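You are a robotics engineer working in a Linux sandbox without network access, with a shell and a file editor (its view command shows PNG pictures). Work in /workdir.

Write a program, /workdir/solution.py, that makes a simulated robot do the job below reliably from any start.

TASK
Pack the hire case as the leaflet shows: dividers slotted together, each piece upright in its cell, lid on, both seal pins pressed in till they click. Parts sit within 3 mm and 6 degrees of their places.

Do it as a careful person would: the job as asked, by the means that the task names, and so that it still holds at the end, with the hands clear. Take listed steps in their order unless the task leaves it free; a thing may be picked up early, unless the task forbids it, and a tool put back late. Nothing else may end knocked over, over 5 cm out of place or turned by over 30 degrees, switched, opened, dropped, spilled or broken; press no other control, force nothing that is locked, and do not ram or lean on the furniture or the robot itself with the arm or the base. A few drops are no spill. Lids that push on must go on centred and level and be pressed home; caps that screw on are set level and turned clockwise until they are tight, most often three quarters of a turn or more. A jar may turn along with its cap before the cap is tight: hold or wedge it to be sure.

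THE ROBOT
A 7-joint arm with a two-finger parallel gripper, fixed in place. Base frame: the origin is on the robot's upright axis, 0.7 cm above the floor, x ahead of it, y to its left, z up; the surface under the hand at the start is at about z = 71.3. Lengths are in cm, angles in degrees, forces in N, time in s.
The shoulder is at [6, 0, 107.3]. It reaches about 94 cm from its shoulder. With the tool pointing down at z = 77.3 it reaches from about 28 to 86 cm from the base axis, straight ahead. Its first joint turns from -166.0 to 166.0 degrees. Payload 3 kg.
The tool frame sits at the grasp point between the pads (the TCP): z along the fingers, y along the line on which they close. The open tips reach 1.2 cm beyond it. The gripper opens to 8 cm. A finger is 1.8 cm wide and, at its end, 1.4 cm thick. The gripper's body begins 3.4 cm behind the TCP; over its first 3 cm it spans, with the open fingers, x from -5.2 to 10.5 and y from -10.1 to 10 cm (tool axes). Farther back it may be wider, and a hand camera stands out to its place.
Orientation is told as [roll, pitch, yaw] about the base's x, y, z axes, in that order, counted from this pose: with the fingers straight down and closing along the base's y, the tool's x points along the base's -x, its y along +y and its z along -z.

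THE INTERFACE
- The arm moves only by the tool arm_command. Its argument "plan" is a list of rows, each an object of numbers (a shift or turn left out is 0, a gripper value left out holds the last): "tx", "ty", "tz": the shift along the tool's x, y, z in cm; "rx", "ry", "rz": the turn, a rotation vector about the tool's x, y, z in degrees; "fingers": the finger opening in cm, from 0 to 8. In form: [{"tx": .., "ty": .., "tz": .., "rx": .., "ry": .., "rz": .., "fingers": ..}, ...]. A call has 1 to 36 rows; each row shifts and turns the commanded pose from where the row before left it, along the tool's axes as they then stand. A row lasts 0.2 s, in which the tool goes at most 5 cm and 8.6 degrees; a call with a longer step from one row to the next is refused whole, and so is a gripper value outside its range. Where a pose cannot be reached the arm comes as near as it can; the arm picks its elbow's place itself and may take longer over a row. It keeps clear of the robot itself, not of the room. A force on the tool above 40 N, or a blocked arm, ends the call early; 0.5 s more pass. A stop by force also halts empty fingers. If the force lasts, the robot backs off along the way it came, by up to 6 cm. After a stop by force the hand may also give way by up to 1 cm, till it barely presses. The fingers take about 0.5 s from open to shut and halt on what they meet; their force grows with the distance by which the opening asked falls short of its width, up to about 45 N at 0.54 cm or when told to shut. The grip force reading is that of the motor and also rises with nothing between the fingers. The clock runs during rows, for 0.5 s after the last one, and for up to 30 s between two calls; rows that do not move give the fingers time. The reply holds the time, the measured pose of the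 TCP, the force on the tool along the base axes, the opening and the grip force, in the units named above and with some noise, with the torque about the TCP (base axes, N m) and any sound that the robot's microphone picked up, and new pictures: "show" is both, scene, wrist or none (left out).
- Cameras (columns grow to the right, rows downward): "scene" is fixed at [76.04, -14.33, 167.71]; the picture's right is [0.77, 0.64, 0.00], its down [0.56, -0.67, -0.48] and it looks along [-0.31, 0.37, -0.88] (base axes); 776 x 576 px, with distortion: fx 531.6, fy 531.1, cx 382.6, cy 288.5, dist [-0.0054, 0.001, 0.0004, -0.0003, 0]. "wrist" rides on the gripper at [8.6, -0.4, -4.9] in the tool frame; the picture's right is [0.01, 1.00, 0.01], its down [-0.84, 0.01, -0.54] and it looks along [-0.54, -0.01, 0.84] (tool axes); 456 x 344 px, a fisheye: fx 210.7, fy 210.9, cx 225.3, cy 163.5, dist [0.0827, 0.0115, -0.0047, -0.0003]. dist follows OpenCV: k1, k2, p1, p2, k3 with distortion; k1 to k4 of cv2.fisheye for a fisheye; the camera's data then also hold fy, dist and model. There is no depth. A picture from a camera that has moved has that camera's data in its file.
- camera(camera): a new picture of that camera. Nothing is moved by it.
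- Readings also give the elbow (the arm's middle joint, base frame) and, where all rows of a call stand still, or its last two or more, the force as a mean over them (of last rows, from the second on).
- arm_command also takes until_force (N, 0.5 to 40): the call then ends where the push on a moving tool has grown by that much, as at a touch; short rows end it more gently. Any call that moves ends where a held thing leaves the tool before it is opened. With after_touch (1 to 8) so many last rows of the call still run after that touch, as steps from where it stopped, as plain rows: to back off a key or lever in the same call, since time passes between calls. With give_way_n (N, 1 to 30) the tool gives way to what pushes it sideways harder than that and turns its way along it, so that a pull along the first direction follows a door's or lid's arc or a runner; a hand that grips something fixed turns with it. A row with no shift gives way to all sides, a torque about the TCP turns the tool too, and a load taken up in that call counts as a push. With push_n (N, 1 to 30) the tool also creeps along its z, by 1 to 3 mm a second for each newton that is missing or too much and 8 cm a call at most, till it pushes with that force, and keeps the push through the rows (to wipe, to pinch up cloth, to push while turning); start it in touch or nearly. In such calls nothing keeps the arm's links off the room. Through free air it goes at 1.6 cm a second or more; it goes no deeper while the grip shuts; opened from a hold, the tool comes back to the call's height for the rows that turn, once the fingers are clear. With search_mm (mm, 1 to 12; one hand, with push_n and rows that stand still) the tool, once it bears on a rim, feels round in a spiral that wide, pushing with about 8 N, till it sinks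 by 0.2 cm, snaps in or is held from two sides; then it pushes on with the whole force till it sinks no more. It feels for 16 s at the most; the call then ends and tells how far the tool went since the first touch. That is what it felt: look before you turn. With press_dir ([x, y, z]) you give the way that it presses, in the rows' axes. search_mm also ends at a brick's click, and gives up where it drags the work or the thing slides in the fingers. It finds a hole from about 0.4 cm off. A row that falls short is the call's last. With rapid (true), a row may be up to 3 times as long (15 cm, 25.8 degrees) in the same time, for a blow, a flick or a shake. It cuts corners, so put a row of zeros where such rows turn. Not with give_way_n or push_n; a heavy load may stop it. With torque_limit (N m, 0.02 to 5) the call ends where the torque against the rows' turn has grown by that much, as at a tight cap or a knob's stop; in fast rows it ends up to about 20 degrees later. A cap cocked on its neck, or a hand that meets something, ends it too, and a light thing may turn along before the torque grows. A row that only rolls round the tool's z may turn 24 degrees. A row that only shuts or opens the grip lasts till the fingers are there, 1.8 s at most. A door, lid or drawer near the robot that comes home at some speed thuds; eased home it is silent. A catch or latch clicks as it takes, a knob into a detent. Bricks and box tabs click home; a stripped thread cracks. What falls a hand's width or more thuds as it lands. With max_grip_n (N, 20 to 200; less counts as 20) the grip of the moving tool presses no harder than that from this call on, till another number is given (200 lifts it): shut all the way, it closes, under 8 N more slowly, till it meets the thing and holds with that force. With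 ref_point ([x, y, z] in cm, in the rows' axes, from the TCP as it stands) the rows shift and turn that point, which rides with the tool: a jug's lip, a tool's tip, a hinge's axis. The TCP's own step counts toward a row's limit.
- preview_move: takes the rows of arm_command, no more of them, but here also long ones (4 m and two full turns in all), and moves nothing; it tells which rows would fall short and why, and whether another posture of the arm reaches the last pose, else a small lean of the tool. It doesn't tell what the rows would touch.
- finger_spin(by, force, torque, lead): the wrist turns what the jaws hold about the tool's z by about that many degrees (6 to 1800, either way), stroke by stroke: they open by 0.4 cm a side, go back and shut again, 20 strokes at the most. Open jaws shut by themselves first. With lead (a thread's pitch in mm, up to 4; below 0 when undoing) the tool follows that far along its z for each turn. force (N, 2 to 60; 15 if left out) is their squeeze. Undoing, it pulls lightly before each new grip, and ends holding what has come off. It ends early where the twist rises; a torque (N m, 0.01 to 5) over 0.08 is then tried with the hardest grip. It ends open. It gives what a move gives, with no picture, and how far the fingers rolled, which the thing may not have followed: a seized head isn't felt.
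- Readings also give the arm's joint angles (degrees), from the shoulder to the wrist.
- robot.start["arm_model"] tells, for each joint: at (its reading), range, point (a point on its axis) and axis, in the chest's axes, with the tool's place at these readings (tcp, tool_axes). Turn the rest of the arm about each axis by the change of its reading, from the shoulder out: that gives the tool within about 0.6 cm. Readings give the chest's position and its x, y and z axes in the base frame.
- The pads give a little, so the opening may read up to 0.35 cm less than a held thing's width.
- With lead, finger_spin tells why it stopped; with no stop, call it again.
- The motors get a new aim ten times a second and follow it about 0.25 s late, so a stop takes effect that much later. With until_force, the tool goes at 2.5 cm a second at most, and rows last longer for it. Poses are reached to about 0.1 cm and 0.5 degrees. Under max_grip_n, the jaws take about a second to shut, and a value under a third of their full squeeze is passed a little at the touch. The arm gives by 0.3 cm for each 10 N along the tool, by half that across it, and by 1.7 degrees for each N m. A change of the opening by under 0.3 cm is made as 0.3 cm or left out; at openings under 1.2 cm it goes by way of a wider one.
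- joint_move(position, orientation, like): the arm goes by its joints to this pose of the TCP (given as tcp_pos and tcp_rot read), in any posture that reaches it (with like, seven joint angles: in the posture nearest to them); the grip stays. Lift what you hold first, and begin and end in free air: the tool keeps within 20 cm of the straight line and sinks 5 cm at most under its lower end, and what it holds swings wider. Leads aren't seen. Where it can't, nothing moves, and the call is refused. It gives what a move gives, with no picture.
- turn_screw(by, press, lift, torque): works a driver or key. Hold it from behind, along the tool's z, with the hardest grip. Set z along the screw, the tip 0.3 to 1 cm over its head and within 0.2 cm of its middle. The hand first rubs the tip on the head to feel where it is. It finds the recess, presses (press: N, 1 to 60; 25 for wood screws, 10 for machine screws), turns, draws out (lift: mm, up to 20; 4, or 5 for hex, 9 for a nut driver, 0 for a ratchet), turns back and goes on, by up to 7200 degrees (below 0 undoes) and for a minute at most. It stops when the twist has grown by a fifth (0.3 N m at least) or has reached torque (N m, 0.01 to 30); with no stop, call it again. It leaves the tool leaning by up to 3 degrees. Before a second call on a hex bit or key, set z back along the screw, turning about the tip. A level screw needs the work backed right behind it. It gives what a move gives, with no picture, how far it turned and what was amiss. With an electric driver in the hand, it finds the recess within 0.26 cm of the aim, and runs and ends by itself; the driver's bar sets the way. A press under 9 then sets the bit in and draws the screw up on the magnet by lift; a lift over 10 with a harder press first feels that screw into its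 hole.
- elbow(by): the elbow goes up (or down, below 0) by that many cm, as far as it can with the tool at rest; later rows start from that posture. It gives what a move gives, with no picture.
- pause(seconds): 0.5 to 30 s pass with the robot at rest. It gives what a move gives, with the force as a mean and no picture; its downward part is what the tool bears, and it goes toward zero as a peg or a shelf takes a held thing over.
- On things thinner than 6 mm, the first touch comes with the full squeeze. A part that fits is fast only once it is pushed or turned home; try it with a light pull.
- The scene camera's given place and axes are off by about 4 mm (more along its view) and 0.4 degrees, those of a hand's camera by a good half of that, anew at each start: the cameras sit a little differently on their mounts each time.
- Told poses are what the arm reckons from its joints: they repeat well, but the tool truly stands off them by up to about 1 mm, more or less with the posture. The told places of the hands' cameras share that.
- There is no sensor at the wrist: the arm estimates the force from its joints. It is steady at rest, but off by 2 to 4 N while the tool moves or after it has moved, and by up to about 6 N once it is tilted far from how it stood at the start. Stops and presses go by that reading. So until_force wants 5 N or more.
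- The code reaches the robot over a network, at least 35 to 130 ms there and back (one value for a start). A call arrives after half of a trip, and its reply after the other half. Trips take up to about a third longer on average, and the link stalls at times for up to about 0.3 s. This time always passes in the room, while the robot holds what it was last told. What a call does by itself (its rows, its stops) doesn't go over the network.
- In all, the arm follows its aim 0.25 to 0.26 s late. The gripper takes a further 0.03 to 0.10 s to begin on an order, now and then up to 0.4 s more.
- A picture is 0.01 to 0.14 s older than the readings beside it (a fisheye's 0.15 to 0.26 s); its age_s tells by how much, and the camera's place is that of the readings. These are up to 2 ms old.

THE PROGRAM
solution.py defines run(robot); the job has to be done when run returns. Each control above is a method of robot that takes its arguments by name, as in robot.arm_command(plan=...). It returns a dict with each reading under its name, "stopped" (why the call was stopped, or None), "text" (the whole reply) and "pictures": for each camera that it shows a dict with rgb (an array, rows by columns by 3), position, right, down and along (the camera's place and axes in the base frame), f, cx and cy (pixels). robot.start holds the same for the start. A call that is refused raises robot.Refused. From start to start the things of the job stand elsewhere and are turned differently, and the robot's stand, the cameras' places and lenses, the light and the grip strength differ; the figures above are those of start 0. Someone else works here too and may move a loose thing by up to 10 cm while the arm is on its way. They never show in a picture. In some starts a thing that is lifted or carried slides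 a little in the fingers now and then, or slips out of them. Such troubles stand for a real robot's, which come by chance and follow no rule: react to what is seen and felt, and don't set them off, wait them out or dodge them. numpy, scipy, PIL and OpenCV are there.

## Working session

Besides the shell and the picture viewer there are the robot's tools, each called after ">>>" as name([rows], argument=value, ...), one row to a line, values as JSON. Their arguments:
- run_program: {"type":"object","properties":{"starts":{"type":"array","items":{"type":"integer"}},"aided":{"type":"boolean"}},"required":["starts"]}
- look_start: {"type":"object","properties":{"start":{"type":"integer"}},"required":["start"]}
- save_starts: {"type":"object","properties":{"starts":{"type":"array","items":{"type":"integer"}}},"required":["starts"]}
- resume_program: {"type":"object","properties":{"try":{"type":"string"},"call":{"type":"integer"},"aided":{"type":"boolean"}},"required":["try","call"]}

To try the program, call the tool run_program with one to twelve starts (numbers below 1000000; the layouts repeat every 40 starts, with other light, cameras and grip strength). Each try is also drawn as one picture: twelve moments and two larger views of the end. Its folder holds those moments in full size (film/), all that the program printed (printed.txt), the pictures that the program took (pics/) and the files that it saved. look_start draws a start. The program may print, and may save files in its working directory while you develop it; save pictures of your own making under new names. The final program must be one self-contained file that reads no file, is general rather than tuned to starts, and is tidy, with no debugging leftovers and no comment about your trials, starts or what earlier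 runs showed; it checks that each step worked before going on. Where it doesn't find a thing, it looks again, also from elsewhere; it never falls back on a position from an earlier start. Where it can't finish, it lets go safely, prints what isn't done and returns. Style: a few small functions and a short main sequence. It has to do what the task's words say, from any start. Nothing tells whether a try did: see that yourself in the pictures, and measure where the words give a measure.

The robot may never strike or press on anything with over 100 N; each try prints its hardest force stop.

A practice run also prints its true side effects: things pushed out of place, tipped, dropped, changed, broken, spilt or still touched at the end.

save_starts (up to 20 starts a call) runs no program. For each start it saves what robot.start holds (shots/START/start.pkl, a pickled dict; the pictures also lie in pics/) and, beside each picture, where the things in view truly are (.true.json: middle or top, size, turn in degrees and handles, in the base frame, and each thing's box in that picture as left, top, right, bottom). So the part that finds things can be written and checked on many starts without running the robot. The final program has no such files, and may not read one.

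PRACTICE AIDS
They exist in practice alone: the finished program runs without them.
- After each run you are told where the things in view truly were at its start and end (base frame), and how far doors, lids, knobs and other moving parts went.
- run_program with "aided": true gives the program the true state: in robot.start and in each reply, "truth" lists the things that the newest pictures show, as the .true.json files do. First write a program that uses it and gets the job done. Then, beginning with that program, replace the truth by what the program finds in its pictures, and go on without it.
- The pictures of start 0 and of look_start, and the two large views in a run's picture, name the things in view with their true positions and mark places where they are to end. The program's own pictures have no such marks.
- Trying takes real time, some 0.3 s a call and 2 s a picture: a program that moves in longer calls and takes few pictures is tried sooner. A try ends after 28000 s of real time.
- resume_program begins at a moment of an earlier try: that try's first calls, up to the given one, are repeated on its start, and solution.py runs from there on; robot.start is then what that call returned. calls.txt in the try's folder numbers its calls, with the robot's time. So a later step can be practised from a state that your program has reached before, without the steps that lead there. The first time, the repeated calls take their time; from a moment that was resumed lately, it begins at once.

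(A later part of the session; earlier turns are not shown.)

```bash
cd /workdir && cat src/b_case.py src/c_cups.py src/d_parts.py
```

```text
# ---------------------------------------------------------------- finding the mat and the case


def plan_view(views, points, feature):
    """A feature of the colours at the points, averaged over the views that show them."""
    total, weight = 0.0, 0.0
    for view in views:
        pixels = view.project(points)
        shown = view.shows(pixels)
        if shown.any():
            values = feature(sample(cv2.blur(view.colour, (3, 3)), pixels), shown)
            total, weight = total + values * shown, weight + shown
    return np.float32(total / np.maximum(weight, 1) + np.zeros(points.shape[:-1]))


def greenness(colours, shown):
    """1 on the mat and -1 on the grey things around it."""
    green = colours @ GREEN
    grey, full = np.percentile(green[shown], [40, 96])
    return np.clip(4 * (green - grey) / max(full - grey, 0.05) - 2, -1, 1)


def match_shape(image, points, shape, reach, yaws):
    """Slides and turns the weights shape(x, y) over a plan view: the best score and pose."""
    step = norm(points[0, 1] - points[0, 0])
    offsets = np.arange(-int(reach / step), int(reach / step) + 1) * step
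    best = (-np.inf, None)
    for yaw in yaws:
        x, y, _ = np.moveaxis(grid(offsets, offsets) @ turn(yaw * Z), -1, 0)
        weights = np.float32(shape(x, y))
        scores = cv2.filter2D(image, -1, weights / np.abs(weights).sum(), borderType=cv2.BORDER_CONSTANT)
        at = np.unravel_index(scores.argmax(), scores.shape)
        if scores[at] > best[0]:
            best = (scores[at], Pose(points[at], turn(yaw * Z)))
    return best


def outside(x, y, half):
    """How far points lie outside a rectangle round the origin; below 0 within it."""
    dx, dy = np.abs(x) - half[0], np.abs(y) - half[1]
    return np.hypot(np.maximum(dx, 0), np.maximum(dy, 0)) + np.minimum(np.maximum(dx, dy), 0)


def facing_away(pose):
    """The pose or its half turn, whichever has its y pointing away from the robot."""
    return pose if pose.R[:, 1] @ (pose.p - SHOULDER) > 0 else pose.nudged([0, 0, 0, 0, 0, 180])


def spot_mat(views, height):
    """The rough pose of the green mat, or None."""
    def shape(x, y):
        out = outside(x, y, MAT_SIZE / 2)
        return np.where(out < 0, 0.3 + 0.7 * (out > -5), -1.0 * (out < 6))

    points = grid(np.arange(-35, 115.0), np.arange(-85, 110.0), height)
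    score, pose = match_shape(plan_view(views, points, greenness), points, shape, 54, range(0, 180, 3))
    return facing_away(pose) if score > 0.15 else None


def spot_case(views, near):
    """The rough pose of the case, which stands out from the mat, within 15 cm of a pose."""
    def shape(x, y):
        out = np.minimum(outside(x, y, LEDGE), outside(x, y, LUG))
        return np.where(out < 0, -0.4 - 0.6 * (out > -2.5), 1.0 * (out < 2.5))

    points = near.p + grid(*[np.arange(-30, 30, 0.4)] * 2, LEDGE[2])
    image = plan_view(views, points, greenness)
    pose = match_shape(image, points, shape, 20, near.yaw + np.arange(-40, 40, 1.5))[1]
    return pose.shifted(-LEDGE[2] * Z)


def lug_edges(height):
    x, y, _ = LUG
    return both_ends(edges_along([[x - 2.4, -y, height], [x, -y, height], [x, y, height], [x - 2.4, y, height]], 0.4))


def hole_edges(radius, height):
    return both_ends(edges_along(ring(radius, height) + HOLE_X * X, 0.16))


def case_model(scale):
    rim = edges_along(rectangle(*RIM - [WALL / 2, WALL / 2, 0]), 0.7)
    lugs, holes = lug_edges(LUG[2]), hole_edges(HOLE_RADIUS, LUG[2])

    def model(view, pose):
        body = [pose(scale * rectangle(*RIM))]
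        return [(scale * rim, stripe(LIGHT, WALL)),
                (unhidden(view, pose, scale * lugs, body), more(LIGHT + BLUE / 2)),
                (unhidden(view, pose, scale * holes, body), more(-LIGHT))]
    return model


def fit_mat(views, pose, scale):
    edges = edges_along(rectangle(*scale * MAT_SIZE / 2, 0), 1.5)
    return refine(views, pose, lambda *_: [(edges, more(GREEN))], (4, 2, 0, 0, 0, 3), (30, 15, 6, 3)).pose


LEAFLET_SIZE, LEAFLET_SLOPE = (42.0, 31.0), 58.0


def find_leaflet(views, mat):
    """The sloping plane behind the mat on which the print is the same in all pictures."""
    marks = [np.tanh(3 * cv2.morphologyEx(view.colour @ LIGHT, cv2.MORPH_BLACKHAT, np.ones((9, 9)))) for view in views]
    prints = [cv2.GaussianBlur(mark, (0, 0), 2) - cv2.GaussianBlur(mark, (0, 0), 7) for mark in marks]
    xs = np.arange(-45, 45.0)

    def agreement(y, yaw):
        plane = mat.nudged([0, y, -MAT_THICKNESS, 0, 0, yaw]).nudged([0, 0, 0, LEAFLET_SLOPE, 0, 0])
        pixels = [view.project(plane(grid(xs, np.arange(5, 31.0)))) for view in views]
        values = np.array([sample(ink, at) * view.shows(at) for view, ink, at in zip(views, prints, pixels)])
        alike = np.mean(values.sum(0) ** 2 - np.sum(values ** 2, 0), 0)
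        alike = ndimage.uniform_filter1d(alike, int(LEAFLET_SIZE[0]), mode="constant")
        return alike.max(), y, yaw, plane.nudged([xs[alike.argmax()], 0, 0, 0, 0, 0])

    _, y, yaw, _ = max(agreement(y, yaw) for y in np.arange(17, 42, 1.2) for yaw in range(-32, 33, 4))
    return max(agreement(y + dy, yaw + by) for dy in (-1, -0.5, 0, 0.5, 1) for by in (-3, -1.5, 0, 1.5, 3))[-1]


# ---------------------------------------------------------------- finding the pieces

@dataclass(frozen=True, eq=False)
class Kind:
    name: str
    height: float
    base: float         # radius at the foot
    belly: float        # radius over the foot's chamfer
    colour: np.ndarray
    contrast: float     # the step in that colour at its outline
    least: float        # the score at which it is worth fitting


VOTIVE = Kind("votive glass", 5.8, 2.1, 2.28, ORANGE, 0.3, 0.3)
SHOT = Kind("shot glass", 6.0, 2.0, 2.03, -LIGHT, 0.08, 0.14)
POT = Kind("sauce pot", 5.6, 1.95, 2.13, BLUE, 0.2, 0.3)
KINDS = (VOTIVE, POT, SHOT)
CUP_RADIUS = 2.32


@dataclass(eq=False)
class Cup:
    kind: Kind
    pose: Pose          # at the middle of its foot, with z towards its mouth
    support: float = 1.0


def cup_solid(kind, scale):
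    return scale * np.vstack([ring(kind.base, 0.15), ring(CUP_RADIUS - 0.05, kind.height - 0.1)])


def wall_edges(eye, kind, scale, count):
    """The bounds of a cup's wall as seen from eyes in its frame, and which are on its outline."""
    low, high = cup_solid(kind, scale)[[0, -1]]
    slope = (high - low)[0] / (high - low)[2]
    facing = np.arctan2(eye[..., 1:2], eye[..., :1])
    grazing = np.arccos(np.clip((low[0] + slope * eye[..., 2:]) / (norm(eye[..., :2])[..., None] + 1e-6), 0, 1))
    around = np.linspace(-np.pi, np.pi, count, endpoint=False) + 0 * facing
    near = np.where(np.abs(around) < grazing, 1.0, -1.0)
    up = np.linspace(0.1, 0.9, count // 3) + 0 * facing
    one = np.ones_like(up)
    angle = facing + np.concatenate([around, around, grazing * one, -grazing * one], -1)
    share = np.concatenate([0 * near, 1 + 0 * near, up, up], -1)
    by_angle = np.concatenate([near, -near, 0 * one, 0 * one], -1)
    by_share = np.concatenate([0 * near, 0 * near, one, -one], -1)
    angle, share = (np.stack([a, a + 0.01 * b], -1) for a, b in ((angle, by_angle), (share, by_share)))
    radius, _, z = np.moveaxis(low + share[..., None] * (high - low), -1, 0)
    outline = np.concatenate([near * (eye - low)[..., 2:], near * (high - eye)[..., 2:], grazing * one, grazing * one], -1) > 0
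    return np.stack([radius * np.cos(angle), radius * np.sin(angle), z], -1), outline, by_share == 0


def cup_model(kind, scale):
    """A cup shows its outline and a dark mouth; clear glass only darkens what lies behind its wall."""
    solid = scale * np.vstack([ring(kind.base - 0.1), ring(kind.belly, 0.55), ring(CUP_RADIUS - 0.03, kind.height)])
    mouth = scale * edges_along(ring(2.0, kind.height), 0.25)

    def model(view, pose):
        eye = pose.local(view.camera.p)
        if kind is SHOT and lean(pose) < 45:
            edges, outline, level = wall_edges(eye, kind, scale, 30)
            return [(edges[outline | level], more(kind.colour))]
        looks_in = kind is not SHOT and eye[2] > kind.height + 6
        return [(silhouette(view, pose, [solid], 0.4), more(kind.colour))] + [(mouth, more(-LIGHT))] * int(looks_in)
    return model


def mouth_model(kind, scale):
    """A packed cup as seen from straight above."""
    rings = [(2.32, LIGHT + BLUE)] if kind is SHOT else [(2.4, kind.colour + LIGHT / 2), (2.0, -LIGHT)]
    parts = [(scale * edges_along(ring(radius, kind.height - 0.06), 0.3), more(colour)) for radius, colour in rings]
    return lambda view, pose: parts


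def lying(point, yaw):
    """The pose of a round thing on its side: z towards the yaw, x up."""
    return Pose(point, turn(yaw * Z) @ np.array([Z, -Y, X]).T)


STANDING = [Pose(0 * Z)]
LYING = [lying(2.2 * Z - 2.9 * towards(yaw), yaw) for yaw in range(0, 180, 15)]


def cup_scores(views, spots, kind, attitude, scale):
    """How well the pictures fit such a cup on each of the spots. Lying glass shows as two dark lines."""
    total, weight = np.zeros(spots.shape[:-1]), np.full(spots.shape[:-1], 0.3)
    for view in views:
        eye = view.camera.p - spots
        near = (norm(flat(eye)) < np.minimum(1.1 * eye[..., 2], 27)) & view.shows(view.project(spots + 3 * Z))
        edges, outline, level = wall_edges(attitude.local(eye[near]), kind, scale, 12)
        pixels, normals = edge_pixels(view, attitude(edges) + spots[near][:, None, None])
        trust = 25 / norm(eye[near])[:, None]
        across, shown = 2.2 * trust[..., None] * normals, view.shows(pixels) * trust ** 2
        image = cv2.GaussianBlur(view.colour @ kind.colour, (0, 0), 0.9) / kind.contrast
        if kind is SHOT and lean(attitude) > 45:
            lines = cv2.dilate(np.tanh(cv2.morphologyEx(image / 1.5, cv2.MORPH_TOPHAT, np.ones((9, 9)))), np.ones((3, 3)))
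            steps = sample(lines, pixels + across / 2) - sample(lines, pixels - 2.5 * across)
            total[near] += (steps * shown)[~level].reshape(-1, 2, 4).mean(2).min(1)
        else:
            steps = np.tanh(sample(image, pixels + across) - sample(image, pixels - across))
            total[near] += np.average(steps * shown, 1, outline | level & (kind is SHOT))
        weight[near] += shown.mean(1)
    return total / weight


def lean(pose):
    return np.degrees(np.arccos(np.clip(pose.R[2, 2], -1, 1)))


def past_mat(point, mat, scale):
    return outside(*mat.local(point).T[:2], scale * MAT_SIZE / 2)


def on_ground(point, mat, scale, margin=0.0):
    """The point below this one on the mat, widened by the margin, or on the table."""
    return flat(point) + (mat.p[2] - MAT_THICKNESS * (past_mat(point, mat, scale) > margin)) * Z


def nearest_views(views, point, count):
    showing = [view for view in views if view.shows(view.project(point))] or views
    return sorted(showing, key=lambda view: norm(view.camera.p - point))[:count]


def fit_standing(views, kind, pose, mat, scale):
    """A standing cup is on the mat or on the table, or it leans on the mat's edge."""
    views, model = nearest_views(views, pose([0, 0, 3]), 4), cup_model(kind, scale)
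    fit = refine(views, pose, model, (0.6, 0.6, 0.3, 7, 7), (6, 4, 3, 2))
    if not 5 < lean(fit.pose) < 25 or not -0.8 < past_mat(fit.pose.p, mat, scale) < 2.6:
        fit = refine(views, Pose(on_ground(fit.pose([0, 0, 4]), mat, scale)), model, (0.3, 0.3), (3, 2))
    return Cup(kind, fit.pose, fit.support)


def fit_lying(views, kind, pose, scale):
    """The better fit of a lying cup, facing either way."""
    guesses = [pose.nudged([0, 0, z + flip * scale * kind.height, 180 * flip, 0, 0]) for flip in (0, 1) for z in (0, 1, -1)]
    fit = best_fit(views, guesses, cup_model(kind, scale), (0.2, 0.6, 0.6, 7, 2), (6, 4, 3, 2))
    return Cup(kind, fit.pose, fit.support)


def apart(pose, other):
    """The distance between the middles of two cups."""
    return norm(flat(pose([0, 0, 3]) - other([0, 0, 3])))


def kind_by_colour(views, pose):
    inside = pose(np.vstack([ring(1.2, z, 8) for z in (2, 3, 4)]))
    tints = [sample(view.colour, view.project(inside)) - view.usual for view in nearest_views(views, pose.p, 2)]
    tint = np.median(np.vstack(tints), 0)
    return VOTIVE if tint @ ORANGE > 0.22 else POT if tint @ BLUE > 0.23 else SHOT


def cup_hints(views, spots, kind, attitudes, scale):
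    """The cups of a kind that the pictures may show on a grid of spots, the plainest first."""
    scores = np.array([cup_scores(views, spots, kind, attitude, scale) for attitude in attitudes])
    score, best = scores.max(0), scores.argmax(0)
    peaks = (score == ndimage.maximum_filter(score, 7)) & (score > kind.least)
    for index in np.argsort(-score[peaks])[:100]:
        pose = attitudes[best[peaks][index]].shifted(spots[peaks][index])
        if kind_by_colour(views, pose) is kind:
            yield Cup(kind, pose, score[peaks][index])


def find_cups(views, spots, mat, scale):
    """The standing cups on a grid of spots, the plainest first."""
    found, cups = [], []
    for kind in KINDS:
        for hint in cup_hints(views, spots, kind, STANDING, scale):
            if all(apart(cup.pose, hint.pose) > 3.6 for cup in found if cup.support > 0.45):
                cup = fit_standing(views, kind, hint.pose, mat, scale)
                found.append(replace(cup, support=0.6 * cup.support + 0.4 * hint.support))
    for cup in sorted(found, key=lambda cup: -cup.support):
        if cup.support > 0.28 and all(apart(other.pose, cup.pose) > 3.8 for other in cups):
            cups.append(cup)
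    return cups


# ---------------------------------------------------------------- finding dividers, lid and pins

LONG, SHORT, DIVIDER_HEIGHT = 23.4, 17.4, 3.85
CLIP_X, CLIP_HEIGHT = 7.0, 1.3
LID = np.array([12.62, 9.6, 3.75])
HANDLE = np.array([2.55, 0.6, 5.95])
TAB_THICKNESS, TAB_HOLE_RADIUS = 0.6, 0.5
HOLDER = np.array([0.8, 0.8, 2.45])
HEAD_RADIUS, HEAD_HEIGHT, SHANK_RADIUS, SHANK_LENGTH = 1.03, 1.55, 0.39, 2.3


@dataclass(eq=False)
class Divider:
    length: float
    pose: Pose          # at the middle of its lower edge, with x along it
    fallen: bool = False


def divider_model(length, scale):
    x, z = scale * length / 2, scale * DIVIDER_HEIGHT
    top = edges_along([[-x, 0, z], [x, 0, z]], 0.5)
    ends = both_ends(edges_along([[x, -0.06, z], [x, 0.06, z]], 0.04))
    return lambda view, pose: [(top, stripe(TAN, WALL)), (ends, more(TAN))]


def divider_solid(length, scale):
    return scale * box_corners((-length / 2, length / 2), (-WALL / 2, WALL / 2), (0, DIVIDER_HEIGHT))


def face_points(length, scale, count=89):
    """Points spread evenly over a divider's face."""
    share = (np.arange(count) + 0.5) / count
    return scale * np.c_[length * (share - 0.5), 0 * share, DIVIDER_HEIGHT * (share * count * 0.618 % 1)]


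def brownness(view):
    """1 where the picture shows the dividers' board, -1 where it shows something else, 0 where it can't tell."""
    warmth = np.log(np.exp(view.colour) - 6) @ np.float32([1, -0.8, -0.2])
    warmth -= np.percentile(warmth[view.clear > 0], 60)
    return np.clip((warmth - 0.18) / 0.08, -1, 1) * (warmth < 0.9) * view.clear


def shows_board(views, divider, scale):
    """Whether the views show board all along a divider's face."""
    quarters = divider.pose(face_points(divider.length, scale, 144)).reshape(4, -1, 3)
    seen = np.hstack([sample(brownness(view), view.project(quarters)) for view in views])
    return np.all(np.sum(seen > 0.3, 1) > 0.76 * np.maximum(np.sum(np.abs(seen) > 0.3, 1), 36))


def streaks(view, points):
    """A plan view of thin, bright, brown lines."""
    tan, pixels = view.colour @ TAN, view.project(points)
    dimmed = np.minimum(tan, np.percentile(tan[view.clear > 0], 30) + cv2.blur(brownness(view), (3, 3)) + 1)
    image = cv2.GaussianBlur(sample(cv2.blur(dimmed, (3, 3)), pixels), (0, 0), 0.6)
    return np.ma.array(np.tanh(cv2.morphologyEx(image, cv2.MORPH_TOPHAT, np.ones((9, 9))) / 0.35), mask=~view.shows(pixels))


def best_line(points, area):
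    """The level line with the most points on it, as a pose."""
    bins = np.arange(-30, 30, 0.1)
    frames = [area.nudged([0, 0, 0, 0, 0, yaw]) for yaw in np.arange(-90, 90, 0.5)]
    votes = np.array([np.histogram(frame.local(points)[:, 1], len(bins), (-30.05, 29.95))[0] for frame in frames])
    row, column = np.unravel_index(ndimage.gaussian_filter1d(votes * 1.0, 1).argmax(), votes.shape)
    return frames[row].nudged([0, bins[column], 0, 0, 0, 0])


def find_dividers(views, area, xs, ys, scale, rests):
    """The upright dividers in a range round a pose, by their top edges. Either end rests at one of the given heights."""
    points = area(grid(np.arange(*xs, 0.1), np.arange(*ys, 0.1), scale * DIVIDER_HEIGHT))
    image = np.ma.stack([streaks(view, points) for view in views]).mean(0).filled(0)
    bright = points[(image > 0.15) & (image > 1.2 * cv2.blur(image, (7, 7)))]
    seats = [((a + b) / 2, heading([2 * CLIP_X, a - b])) for a, b in product(rests, repeat=2)]
    for _ in range(8):
        line = best_line(bright, area)
        x, y, _ = line.local(bright).T
        run = np.sort(x[np.abs(y) < 0.2])
        run = max(np.split(run, np.nonzero(np.diff(run) > 1.3)[0] + 1), key=len)
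        bright = bright[np.abs(y) > 0.7]
        for length in (LONG, SHORT) * int(len(run) > 70 and np.ptp(run) > 0.7 * SHORT):
            middles = np.linspace(run[0] + scale * length / 2, run[-1] - scale * length / 2, 3)[[1, 0, 2]]
            guesses = [line.nudged([x, 0, z, 0, tilt, 0]) for z, tilt in seats for x in middles]
            fit = best_fit(views, guesses, divider_model(length, scale), (1, 0.3, 0, 0, 0, 1), (5, 3, 2))
            if fit.support > 0.48 and shows_board(views, Divider(length, fit.pose), scale):
                yield Divider(length, fit.pose)
                break


def unexplained(view, dividers, scale):
    """The brownness of a picture without the board that belongs to the known dividers."""
    brown, mask = brownness(view), np.ones_like(view.clear)
    for divider in dividers:
        for x in (np.arange(8) - 3.5) * divider.length / 8:
            view.blot(mask, divider.pose(divider_solid(divider.length / 8, scale) + scale * x * X))
    return np.minimum(brown, cv2.erode(mask, np.ones((7, 7))))


def spot_fallen(views, area, known, scale):
    """Roughly where a divider lies that isn't one of the known ones, or None."""
    def shape(x, y):
        out = outside(x, y, (scale * SHORT / 2, 1.0))
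        return np.where(out < 0, 1.0, -0.05 * (out < 2))

    points = grid(np.arange(-30, 15, 0.4), np.arange(-14, 36, 0.4), 3.0)
    images = [sample(unexplained(view, known, scale).clip(0), view.project(area(points))) for view in views]
    score, pose = match_shape(np.sort(images, 0)[-2], points, shape, 12, range(0, 180, 3))
    if score > 0.15: print("  stray score", round(float(score), 2))  #D
    return area @ pose if score > 0.25 else None


def slot_contrast(views, pose, length, scale):
    """How plainly the slots show: in a long divider's upper half, or in a short one's lower half."""
    xs, zs = ((-CELL, 0, CELL), np.arange(2.5, 3.6, 0.2)) if length == LONG else ((-3, 3), np.arange(0.3, 1.4, 0.2))
    points = pose(scale * grid(np.add.outer(xs, np.arange(-0.9, 1, 0.1)).ravel(), zs)[..., [0, 2, 1]])
    strips = [sample(view.colour, view.project(points)).reshape(len(zs), len(xs), -1, 3) for view in views]
    return np.sum(np.std(np.median(strips, 1), 2))


def fit_fallen(views, middle, known, scale):
    """The divider, in any attitude, that covers the most unexplained board and the least else, and lies low."""
    browns = [cv2.blur(unexplained(view, known, scale), (3, 3)) for view in views]
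    down = -scale * DIVIDER_HEIGHT / 2 * Z

    def attitudes(steps):
        return middle(steps[..., :3]), middle.R @ Rotation.from_euler("xyz", steps[..., 3:], degrees=True).as_matrix()

    def cover(steps, length):
        places, axes = attitudes(steps)
        points, total = places[:, None] + (face_points(length, scale) + down) @ axes.transpose(0, 2, 1), 0
        for view, brown in zip(views, browns):
            rays = (points - view.camera.p) @ axes
            areas = length * np.abs(rays) @ [0, DIVIDER_HEIGHT, WALL / 2] / norm(rays) ** 3
            total = total + np.sum(areas * sample(brown, view.project(points)), 1)
        return total * (1 - 0.03 * steps[:, 2])

    def search(length):
        random, spread = np.random.default_rng(0), np.array([2, 1.5, 1.5, 60, 2, 3])
        steps = spread * random.normal(size=(3000, 6))
        for share in np.geomspace(0.4, 0.02, 20):
            best = steps[np.argsort(-cover(steps, length))[:20]]
            steps = np.vstack([best, np.repeat(best, 12, 0) + share * spread * random.normal(size=(240, 6))])
        return cover(best, length)[0], length, Pose(*attitudes(best[0]))

    _, length, pose = max(map(search, (LONG, SHORT)))
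    ways = [pose.nudged([0, 0, 0, roll, 0, 0]) @ Pose(down) for roll in (0, 180)]
    return Divider(length, max(ways, key=lambda way: slot_contrast(views, way, length, scale)), fallen=True)


def handle_solid():
    return np.vstack([rectangle(*HANDLE), rectangle(*HANDLE[:2], LID[2] + 0.1)])


def lid_model(scale):
    top = scale * edges_along(rectangle(*LID), 1.0)
    tabs = scale * np.vstack([lug_edges(TAB_THICKNESS), hole_edges(TAB_HOLE_RADIUS, TAB_THICKNESS)[:, ::-1]])

    def model(view, pose):
        return [(top, differs), (silhouette(view, pose, [scale * handle_solid()], 0.35), differs),
                (unhidden(view, pose, tabs, [pose(scale * rectangle(*LID))]), more(LIGHT + BLUE))]
    return model


def edginess(views, points):
    """A plan view of the edges that the pictures agree on."""
    def feature(colours, shown):
        smooth = cv2.GaussianBlur(colours, (0, 0), 0.8)
        return np.tanh(norm(np.hypot(*np.gradient(smooth, axis=(0, 1)))) / 0.06)
    return plan_view(views, points, feature)


def find_lid(views, area, scale):
    """The lid within about 15 cm of a pose: a plain rectangle with the handle in its middle."""
    def shape(x, y):
        out, handle = outside(x, y, scale * LID), outside(x, y, scale * HANDLE)
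        return np.select([handle < 0.3, handle < 1, out < -0.6, out < 0.3], [3.0, 0.0, -0.25, 1.0])

    points = area.p + grid(*[np.arange(-26, 26, 0.25)] * 2, scale * LID[2])
    pose = match_shape(edginess(views, points), points, shape, 17, np.arange(0, 180, 2))[1]
    return refine(views, pose.shifted(-scale * LID[2] * Z), lid_model(scale), (0.5, 0.5, 0.2, 1, 1, 2), (6, 4, 2, 2))


def pin_solids(scale):
    """The pin's frame lies under its head, with z away from its tip."""
    head = [ring(HEAD_RADIUS), ring(HEAD_RADIUS, HEAD_HEIGHT - 0.24), ring(HEAD_RADIUS - 0.24, HEAD_HEIGHT)]
    shank = [ring(SHANK_RADIUS), ring(SHANK_RADIUS, 0.28 - SHANK_LENGTH), ring(0.2, -SHANK_LENGTH)]
    return [scale * np.vstack(head), scale * np.vstack(shank)]


def pin_model(scale):
    return lambda view, pose: [(silhouette(view, pose, pin_solids(scale), 0.2), more(RED))]


def head_model(scale):
    return lambda view, pose: [(silhouette(view, pose, pin_solids(scale)[:1], 0.2), more(RED))]


def red_spots(views, points):
    """The points of a level grid at which the pictures agree on something red, reddest first."""
    def redness(colours, shown):
        return np.clip(colours @ RED - np.median(colours[shown] @ RED) - 0.15, 0, 0.6)

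    image = cv2.GaussianBlur(plan_view(views, points, redness), (0, 0), 1.2)
    peaks = (image == ndimage.maximum_filter(image, 7)) & (image > 0.15)
    return points[peaks][np.argsort(-image[peaks])]


def fit_pin(views, head, mat, scale):
    """The best fit of a pin with its head near the point. It lies, sloping on the mat's edge, or stands on its head."""
    uneven = abs(past_mat(head, mat, scale)) < 3
    below, model = on_ground(head, mat, scale), pin_model(scale)
    guesses = [lying(below + scale * Z - 0.6 * towards(yaw), yaw) for yaw in range(0, 360, 30)]
    fits = [best_fit(views, guesses, model, (0.15 * uneven, 0.6, 0.6, 20, 10 * uneven), (6, 4, 2)),
            refine(views, Pose(below + scale * HEAD_HEIGHT * Z, turn(180 * X)), model, (0.6, 0.6), (6, 4, 2))]
    return max(fits, key=lambda fit: fit.support)
```

```bash
cd /workdir && cat src/f_case.py src/g_dividers.py src/i_lid.py 
```

```text
# ---------------------------------------------------------------- step 1: the case

def locate_mat(bench):
    """Finds the mat in the scene camera's picture or, failing that, in views from the hand."""
    arm = bench.arm
    scene = View(arm.robot.camera(camera="scene")["pictures"]["scene"])
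    views = [scene]
    for azimuth in (60, 20, -20, -60):
        bench.mat = spot_mat(views, ROUGH_WORK_HEIGHT)
        if bench.mat:
            return scene
        high = from_polar([azimuth, 50, ROUGH_WORK_HEIGHT + 40, 0, 0, 0])
        arm.follow(arm.route(high, high.p[2]) + [high] * 2, show="wrist")
        views.append(arm.view())
    raise Trouble("the mat isn't to be seen")


def study_case(bench):
    """Measures the case from all sides, which also tells how the hand's camera sits, and feels its floor."""
    arm, model, mount_doubt = bench.arm, case_model(1), (0.2, 0.2, 0.3, 0.3, 0.3, 0.3)
    scene = locate_mat(bench)
    views = [bench.look_at(bench.mat.p, 40, slant=12)]
    bench.mat = spot_mat([scene, *views], ROUGH_WORK_HEIGHT) or bench.mat
    case = refine(views, spot_case(views, bench.mat), model, (1, 1, 1, 0, 0, 3), (6, 4, 2)).pose
    behind = [bench.look_at(bench.mat([12 * side, 26, 8]), 40, 25 * side, 40) for side in (1, -1)]
    bench.leaflet = find_leaflet([scene, *views, *behind], bench.mat)
    for distance, yaw, slant in ((27, -90, 5), (24, 0, 20), (27, 90, 5), (24, 170, 20)):
        views.append(bench.look_at(case([0, 0, 4]), distance, yaw, slant))
    fit = refine(views, case, model, (1, 1, 2, 0, 0, 3, 0.04, *mount_doubt), (8, 5, 3, 2))
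    print("case", fit.pose.p, fit.growth, fit.support, arm.mount, "leaflet", fit.pose.local(bench.leaflet.p))  #D
    if fit.support < 0.5:
        arm.mount[:] = 0
        raise Trouble("the case isn't to be seen")
    views += [bench.look_at(fit.pose([13 * side, 0, 4]), 15, -90 * side) for side in (-1, 1)]
    bench.go(Pose(fit.pose([0, 0, 8]), hand(outward(fit.pose.p))), fingers=0)
    if arm.sink(5.5, step=0.5) or not arm.sink(2.5):
        raise Trouble("the case's floor isn't where it seemed to be")
    case = fit.pose.shifted((arm.pose.p[2] - TIP - FLOOR - fit.pose.p[2]) * Z)
    print("floor", case.p - fit.pose.p, arm.reply["ft_force"])  #D
    arm.shift(7 * Z, 1.5)
    final = refine(views, case, case_model(fit.growth), (0.3, 0.3, 0, 0, 0, 1, 0.01, *mount_doubt), (3, 2, 2))
    bench.case, bench.scale = final.pose, fit.growth * final.growth
    bench.mat = fit_mat(views[:5], bench.mat.shifted((case.p[2] - bench.mat.p[2]) * Z), bench.scale)
    bench.leaflet = find_leaflet([scene, views[0], *behind], bench.mat)
    print("case", bench.case.p, bench.scale, final.support, arm.mount, "mat", bench.case.local(bench.mat.p), "leaflet", bench.case.local(bench.leaflet.p))  #D
    _pk.dump((bench.case.p, bench.case.R, bench.scale, arm.mount), open("cal.pkl", "wb")); _pk.dump((bench.mat.p, bench.mat.R, bench.leaflet.p, bench.leaflet.R), open("cal2.pkl", "wb"))  #D


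# ---------------------------------------------------------------- step 2: the dividers

DIVIDER_PLACES = [(LONG, 0, 3, 0), (LONG, 0, -3, 0), (SHORT, 0, 0, 90), (SHORT, -6, 0, 90), (SHORT, 6, 0, 90)]
PINCH_FROM_END, SCOOP_FROM_END = 2.25, 0.9
PARKING = np.array([0, -5.5, LID[2]])       # where a divider is stood on the lid


def across(pose, divider):
    return abs(pose.local(divider.pose.p)[1])


def survey_lid(bench):
    """Finds the lid. Returns views of it and the dividers that stand on it."""
    scale, area = bench.scale, bench.store.nudged([0, 18, 0, 0, 0, 90])
    bench.lid = find_lid([bench.look_along(area @ Pose(x * X), 28) for x in (0, -11)], area, scale).pose
    views = [bench.look_along(bench.lid @ Pose(y * Y), 26, period=180) for y in (7, -7)]
    for view in views:
        view.blot(view.clear, bench.lid(scale * handle_solid()))
    top = bench.lid @ Pose(scale * LID[2] * Z)
    return views, list(find_dividers(views, top, (-15, 15), (-10, 10), scale, (0,)))


def survey_store(bench):
    """Finds the lid and the loose dividers. One that is hidden by a fallen one is kept while its board shows."""
    scale, store = bench.scale, bench.store
    lid_views, fresh = survey_lid(bench)
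    views = [bench.look_along(store.nudged([0, y, 0, 0, 0, 90]), 23) for y in (3, -5, -12)]
    kept = [d for d in bench.dividers if not d.fallen and shows_board(views, d, scale)]
    fresh += find_dividers(views, store, (-26, 20), (-17, 17), scale, (0, CLIP_HEIGHT))
    bench.dividers = fresh + [old for old in kept if all(across(old.pose, new) > 1.3 for new in fresh)]
    for _ in range(3):
        spot = spot_fallen(lid_views + views, store, bench.dividers, scale)
        if not spot:
            break
        close = [bench.look_along(spot.nudged([x, 0, 0, 0, 0, yaw]), distance, slant)
                 for x, yaw, distance, slant in ((0, 90, 19, 4), (-6, 0, 21, 35), (6, 180, 21, 35))]
        others = [d for d in bench.dividers if d.fallen or across(spot, d) > 2.5 or any(across(d.pose, old) < 0.4 for old in kept)]
        fallen = fit_fallen(lid_views + views + close, spot, others, scale)
        print("  fallen", fallen.length, bench.case.local(fallen.pose.p), round(lean(fallen.pose)), shows_board(close, fallen, scale))  #D
        if not shows_board(close, replace(fallen, length=0.8 * fallen.length), scale):
            break
        bench.dividers = others + [fallen]
    if not any(divider.fallen for divider in bench.dividers):
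        bench.dividers = fresh
    print("store", bench.case.local(bench.lid.p), [(d.length, *bench.case.local(d.pose.p).round(1).tolist()) for d in bench.dividers], len(fresh))  #D


def shove_cost(bench, frame, x, limit):
    """What it takes to push a divider so far that it can be grasped at x; best away from the case."""
    beyond = abs(x) - limit
    return (beyond > 0.01) * (DETOUR + beyond / 2 + 2 * (x * frame.R[:, 0] @ bench.mat.R[:, 0] > 0))


def pinches(bench, divider):
    """Grasps of the top edge: best near the middle, worst where the fingers can't follow it into the case."""
    scale, end = bench.scale, bench.scale * divider.length / 2
    for x in np.r_[0, np.arange(end - PINCH_FROM_END + 4.2, 0.5, -0.3)]:
        inside = min(x, end - PINCH_FROM_END)
        at_slot = abs(wrap(inside - end, scale * CELL) - scale * WALL) < 1.5
        hindered = at_slot and divider.length == SHORT
        height = scale * DIVIDER_HEIGHT + TIP - (1.2 if hindered else 1.8)
        for side, yaw, slack in product((1, -1), (0, 180), (1.3, 0.7, 0.45)):
            cost = inside / 8 + 2 * hindered + at_slot + 0.3 / slack + 2 * shove_cost(bench, divider.pose, side * x, inside)
            yield Grasp(divider.pose, Pose(np.array([side * x, 0, height]), hand(yaw)), WALL, slack, cost, divider)


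def scoops(bench, divider):
    """Grasps from above that take in both long edges of a fallen divider, in a level frame on its lower one."""
    height, limit = bench.scale * DIVIDER_HEIGHT, bench.scale * divider.length / 2 - SCOOP_FROM_END
    pose = divider.pose.nudged([0, 0, height, 180, 0, 0]) if lean(divider.pose) > 90 else divider.pose
    pose = pose.nudged([0, 0, 0, 0, 0, 180 * (pose.R[2, 1] > 0)])
    rise, span = height * pose.R[2, 2], -height * pose.R[2, 1]
    frame = pose.nudged([0, 0, 0, heading([rise, span]), 0, 0])
    others = frame.local(bench.obstacles(but=divider))
    taken_in = others[(np.abs(others[:, 1] - span / 2) < span / 2 + 0.7) & (others[:, 2] > 0.4), 0]
    for x, side, yaw, slack in product(np.arange(limit + 12, 0, -0.3), (1, -1), (0, 180), (1.4, 0.7)):
        low, high = (frame.local(bench.ground(frame([side * x, y, 0]), 1.1))[2] for y in (-1.3, span + 1.3))
        grip = Pose(np.array([side * x, span / 2, max(low, 0) + TIP + 0.3]), hand(yaw))
        cost = 8 + min(x, limit) / 5 + 0.5 / slack + shove_cost(bench, frame, side * x, limit)
        if np.all(np.abs(taken_in - side * x) > FINGER_WIDTH / 2 + 0.3) and high - max(low, 0) < 0.2:
            yield Grasp(frame, grip, span + WALL * rise / height, slack, cost, divider)


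def shove_divider(bench, grasp, distance):
    """Pushes a divider along its length towards a grasp, so that its end stands out from its neighbours."""
    arm, divider, scale = bench.arm, grasp.thing, bench.scale
    pose = divider.pose.nudged([0, 0, 0, 0, 0, 180 * (divider.pose.local(grasp.pose.p)[0] < 0)])
    x, way, pushes = distance - scale * divider.length / 2 - FINGER_THICKNESS, towards(pose.yaw), []
    for share, y, yaw in product(np.arange(0.2, 1, 0.15), (0, 0.5, -0.5), (90, 270)):
        spot = pose([x, 0, share * DIVIDER_HEIGHT])
        grip = Pose(y * Y + max(0.6, bench.ground(spot)[2] - spot[2] + TIP + 0.3) * Z, hand(yaw))
        pushes.append(Grasp(Pose(spot, turn(pose.yaw * Z)), grip, 0, 0, abs(share - 0.5 - pose.R[2, 2] / 4) + abs(y)))
    push = bench.choose(pushes, 0.3, -0.2, but=divider)
    start = push.pose.shifted(-(distance + 1.4) * way)
    bench.go(bench.above(start, 10), fingers=0)
    if bench.lower(start):
        bench.dividers.remove(divider)
        bench.skim(push.grip.p[2] - 0.6)
        arm.feel(arm.aim.shifted((distance + 1.4) * way), 8, 0.3)
        print("  shoved", round(distance, 1), pose.local(arm.pose.p) - x * X, arm.reply["ft_force"])  #D
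        arm.shift(-0.8 * way, 0.3)
    arm.shift(5 * Z)


def rest_on_lid(bench, place):
    """Gives the divider in the hand a place on the lid, with either end of the lid as the x axis."""
    frames = [bench.lid.nudged([0, 0, 0, 0, 0, yaw]) @ place for yaw in (0, 180)]
    bench.held = bench.choose([replace(bench.held, frame=frame, slack=1.4) for frame in frames], 0.1, -1)


def tip_off_handle(bench, side):
    """Nudges the lower edge of a divider that lies on the lid's handle off it, and pushes that edge in until it stands."""
    arm, scale = bench.arm, bench.scale
    astride = min((bench.lid @ Pose((scale * LID[2] + TIP + 0.5) * Z, hand(yaw)) for yaw in (0, 180)), key=strain)
    opening, nudge = scale * DIVIDER_HEIGHT + 0.2, 1.15
    bench.go(astride.shifted(5 * Z), fingers=6.5)
    bench.reach(astride)
    arm.sink(1.0)
    arm.shift(0.75 * Z)
    arm.grip(*np.linspace(6, opening, 5))
    arm.shift(nudge * side, 0.15)
    arm.shift((scale * HANDLE[1] + WALL + 0.1 - opening / 2 - nudge) * side + 0.6 * Z, 0.1)
    arm.shift(0.8 * side, 0.1)
    arm.shift(5 * Z)


def scoop(bench, grasp):
    """Closes the fingers towards the lower edge of a fallen divider, which rights it if it is steep."""
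    arm, way = bench.arm, -grasp.frame.R[:, 1]
    bench.go(bench.above(grasp.pose, 12), fingers=grasp.opening)
    bench.reach(grasp.pose)
    bench.skim(0.8 * (grasp.width - 2.7))
    at_rest = arm.force
    for opening in np.r_[np.arange(grasp.width, 0.8, -0.5), 0.5]:
        arm.grip(opening)
        print("    scoop", opening, arm.opening, arm.force - at_rest)  #D
        if norm(arm.force - at_rest) > 7:
            arm.grip(opening + 0.6, opening + 1.2)
            raise Trouble("a divider is caught")
        if arm.opening > opening + 0.2:
            break
        arm.shift(0.25 * way * (opening > 0.8))


def raise_divider(bench, grasp):
    """Takes a fallen divider to the lid: upright, or by its edges to lean it against the handle."""
    arm, divider, scale = bench.arm, grasp.thing, bench.scale
    scoop(bench, grasp)
    by_edges, up = arm.opening > 1, divider.pose.R[:, 2] @ grasp.frame.R
    width = arm.opening + 0.3 if by_edges else WALL
    arm.close_on(width)
    frame = Pose(divider.pose(scale * DIVIDER_HEIGHT / 2 * Z), grasp.frame.R) if by_edges else grasp.frame
    bench.held = replace(grasp, frame=frame, grip=Pose(frame.local(arm.pose.p) * [1, 0, 1], grasp.grip.R), width=width)
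    if not bench.holding():
        raise Trouble("the fingers missed")
    bench.dividers.remove(divider)
    if by_edges:
        rest_on_lid(bench, Pose(scale * (HANDLE[2] + WALL) * Z))
    else:
        rest_on_lid(bench, Pose(scale * PARKING, turn(-25 * (up[2] < 0) * X)))       # upside down, it is to fall flat
    bench.lift()
    side = -np.sign(up[1]) * bench.held.frame.R[:, 1]
    bench.let_go()
    if by_edges:
        tip_off_handle(bench, side)


def pinch_divider(bench, grasp):
    """Picks up a standing divider after a close look."""
    divider = grasp.thing
    targets = [grasp.frame([0, 0, DIVIDER_HEIGHT]) - aside * facing_away(grasp.frame).R[:, 1] for aside in (7, 2)]
    views = [bench.look_at(target, 19, polar(grasp.pose)[3], 0) for target in targets]
    fit = refine(views, grasp.frame, divider_model(divider.length, bench.scale), (0.15, 0.2, 0, 0, 0, 1), (3, 2))
    print("divider", divider.length, "grasp", grasp.grip.p, grasp.opening, "relook", grasp.frame.local(fit.pose.p), round(fit.support, 2))  #D
    divider.pose = fit.pose
    if fit.support < 0.55 or norm(fit.pose.p - grasp.frame.p) > 0.3:
        raise Trouble("the divider has moved")
    grasp.frame = fit.pose
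    bench.go(grasp.pose.shifted(5.5 * Z), fingers=grasp.opening)
    bench.take(grasp)
    bench.dividers.remove(divider)
    rest_on_lid(bench, Pose(bench.scale * PARKING))
    bench.lift()


def take_divider(bench, length):
    """Gets a divider of this length into the hand, first making room or righting one where that is needed."""
    if not bench.cups:
        survey_table(bench)
    for _ in range(10):
        survey_store(bench)
        dividers = [divider for divider in bench.dividers if divider.length == length or divider.fallen]
        if not dividers:
            raise Trouble("no such divider is to be seen")
        grasp = bench.choose([grasp for d in dividers for grasp in (scoops if d.fallen else pinches)(bench, d)], 0.6)
        divider = grasp.thing
        beyond = abs(grasp.grip.p[0]) - bench.scale * divider.length / 2 + (SCOOP_FROM_END if divider.fallen else PINCH_FROM_END)
        if divider.fallen or beyond > 0.01: print("  plan", divider.fallen, grasp.grip.p, round(grasp.width, 2), grasp.slack, round(beyond, 1))  #D
        if beyond > 0.01:
            shove_divider(bench, grasp, min(beyond + 1.2, 4.2))
        elif divider.fallen:
            raise_divider(bench, grasp)
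        else:
            return pinch_divider(bench, grasp)
    raise Trouble("no divider can be made to stand ready")


def way_in(place, length, scale):
    """A divider's poses on its way past the rim: one corner dips in, moves up to the wall, and the other follows."""
    corner, rim = scale * length / 2, scale * (RIM[2] - FLOOR)
    steps = ((-0.3, 0.8, 4), (-0.3, -0.5, 4), (0.15, -0.5, 2.5), (0.25, -0.5, 0), (0.05, -0.9, 0))
    return [place.nudged([corner + x, 0, rim + z, 0, tilt, 0]) @ Pose(-corner * X) for x, z, tilt in steps]


def insert_divider(bench, length, x, y, yaw):
    """Lowers the divider in the hand into the case. Returns whether it came to rest with its slots engaged."""
    arm, grip = bench.arm, bench.held.grip
    yaw = min((yaw, yaw + 180), key=lambda angle: strain(bench.at(x, y, FLOOR, angle) @ grip))
    bench.track_case([bench.look_from(Pose(bench.case([0, 0, 17]), bench.at(x, y, 0, yaw).R @ grip.R))])
    place = bench.at(x, y, FLOOR, yaw)
    first, *others = [pose @ grip for pose in way_in(place, length, bench.scale)]
    bench.go(first.shifted(3 * Z))
    bench.lower(first)
    lag = (arm.aim.p - first.p) @ place.R[:, 1] * place.R[:, 1]
    for pose in others:
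        arm.feel(pose.shifted(lag), 6, 0.25)
        if arm.reply["stopped"]: print("  caught", place.local(bench.load().p))  #D
    for along in (0.1, -0.2, 0.3, -0.4, 0.2):
        arm.sink(RIM[2])
        print("  down", place.local(bench.load().p), turn_vector(place.R.T @ bench.load().R), arm.opening)  #D
        if place.local(bench.load().p)[2] < 1.5:
            return True
        arm.shift(0.5 * Z + along * place.R[:, 0], 0.25)
    return False


def bring_divider(bench, length, x, y, yaw):
    take_divider(bench, length)
    if not any(insert_divider(bench, length, x, y, yaw) for _ in range(2)):
        raise Trouble("the divider doesn't go in")
    bench.release()


def divider_is_in(bench, length, x, y, yaw):
    """Looks at a divider's place from above and from the side, and presses it down where it stands proud."""
    model = divider_model(length, bench.scale)
    for _ in range(4):
        top = bench.at(x, y, FLOOR + DIVIDER_HEIGHT, yaw)
        views = [bench.look_along(top.nudged([0, 0, 0, 0, 0, 90]), 19, slant, 180) for slant in (3, 32)]
        bench.track_case(views)
        place = bench.at(x, y, FLOOR, yaw)
        guesses = [place.nudged([0, 0, z, 0, tilt * z, 0]) for z in (0, 0.5, 1, 1.6) for tilt in (0, 5, -5)][2:]
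        fit = best_fit(views, guesses, model, (0.2, 0.2, 0.5, 0, 3, 1), (5, 3, 2))
        print("  seen", place.local(fit.pose.p), turn_vector(place.R.T @ fit.pose.R), round(fit.support, 2))  #D
        if fit.support < 0.6:
            return False
        proud, along = max((place.local(fit.pose(along * X))[2], along) for along in (CELL, -CELL))
        if proud < 0.2:
            return True
        bench.press(top.nudged([along * (lean(fit.pose) > 1.5), 0, 0, 0, 0, 0]), proud, 15)
    raise Trouble("the divider doesn't go home")


def pack_dividers(bench):
    for place in DIVIDER_PLACES:
        persist(bench, bring_divider, divider_is_in, *place)


# ---------------------------------------------------------------- step 4: the lid

def lid_grasps(lid, scale):
    """Grasps of the handle by its sides or, less good, by its ends."""
    for yaw, pitch in product((0, 90, 180, 270), (0, 12, -12, 24, 36)):
        grip = Pose((scale * (LID[2] + 0.5) + TIP) * Z, hand(yaw, pitch))
        by_ends = yaw in (90, 270)
        yield Grasp(lid, grip, 2 * scale * HANDLE[0 if by_ends else 1], 2.4, abs(pitch) / 12 + 4 * by_ends)


def take_lid(bench):
    """Lifts the lid by its handle, first drawing its tab out from under the case's ledge."""
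    arm, scale = bench.arm, bench.scale
    area = Pose(flat(bench.lid.p) + bench.mat.p[2] * Z)
    views = [bench.look_at(area([0, 0, 4]), distance, yaw) for distance, yaw in ((32, 70), (25, 0))]
    fit = find_lid(views, area, scale)
    print("lid", bench.case.local(fit.pose.p), round(wrap(fit.pose.yaw - bench.case.yaw, 180)), round(lean(fit.pose), 1), round(fit.support, 2))  #D
    if fit.support < 0.4:
        raise Trouble("the lid isn't to be seen")
    bench.lid = fit.pose
    grasp = bench.choose(lid_grasps(fit.pose, scale), 0.3)
    views.append(bench.look_from(bench.above(grasp.pose, 15), fingers=8))
    fit = refine(views, fit.pose, lid_model(scale), (0.3, 0.3, 0.1, 0.5, 0.5, 1), (3, 2))
    if refine(views[-1:], fit.pose, lid_model(scale), (0.1, 0.1), (2,)).support < 0.4:
        raise Trouble("the lid has moved")
    bench.go(bench.above(grasp.pose, 11), fingers=grasp.opening)
    bench.take(replace(grasp, frame=fit.pose))
    for step in (0.8 * Z, 3 * unit(flat(fit.pose.p - bench.case.p)), 4 * Z):
        arm.feel(within_reach(arm.aim.shifted(step)), 10)
    bench.go(bench.above(arm.aim, 20))


def bring_lid(bench):
    bench.track_case([bench.look_at(bench.case([0, 0, 4]), 22, yaw) for yaw in (-80, 80)])
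    take_lid(bench)
    places = [bench.at(0, 0, LEDGE[2], yaw) for yaw in (0, 180)]
    place = min(places, key=lambda place: abs(wrap(place.yaw - bench.load().yaw)) / 90 + strain(place @ bench.held.grip))
    seated = place @ bench.held.grip
    bench.look_from(bench.above(seated, 20))
    bench.go(seated.shifted(7 * Z))
    if bench.set_down(place, 1.6, 12) > 0.7:
        raise Trouble("the lid doesn't go on")
    bench.release(2.4)


def lid_is_on(bench):
    place = bench.at(0, 0, LEDGE[2])
    views = [bench.look_at(bench.case([0, 0, 6]), 22, yaw) for yaw in (90, 0)]
    fit = refine(views, place, lid_model(bench.scale), (0.3, 0.3, 0.3, 2, 2, 1), (5, 3, 2))
    print("  lid on", place.local(fit.pose.p), turn_vector(place.R.T @ fit.pose.R), round(fit.support, 2))  #D
    if fit.support > 0.55:
        bench.lid = fit.pose
    return fit.support > 0.55 and norm(fit.pose.p - place.p) < 0.5 and lean(fit.pose) < 1.8


def close_case(bench):
    persist(bench, bring_lid, lid_is_on)
```

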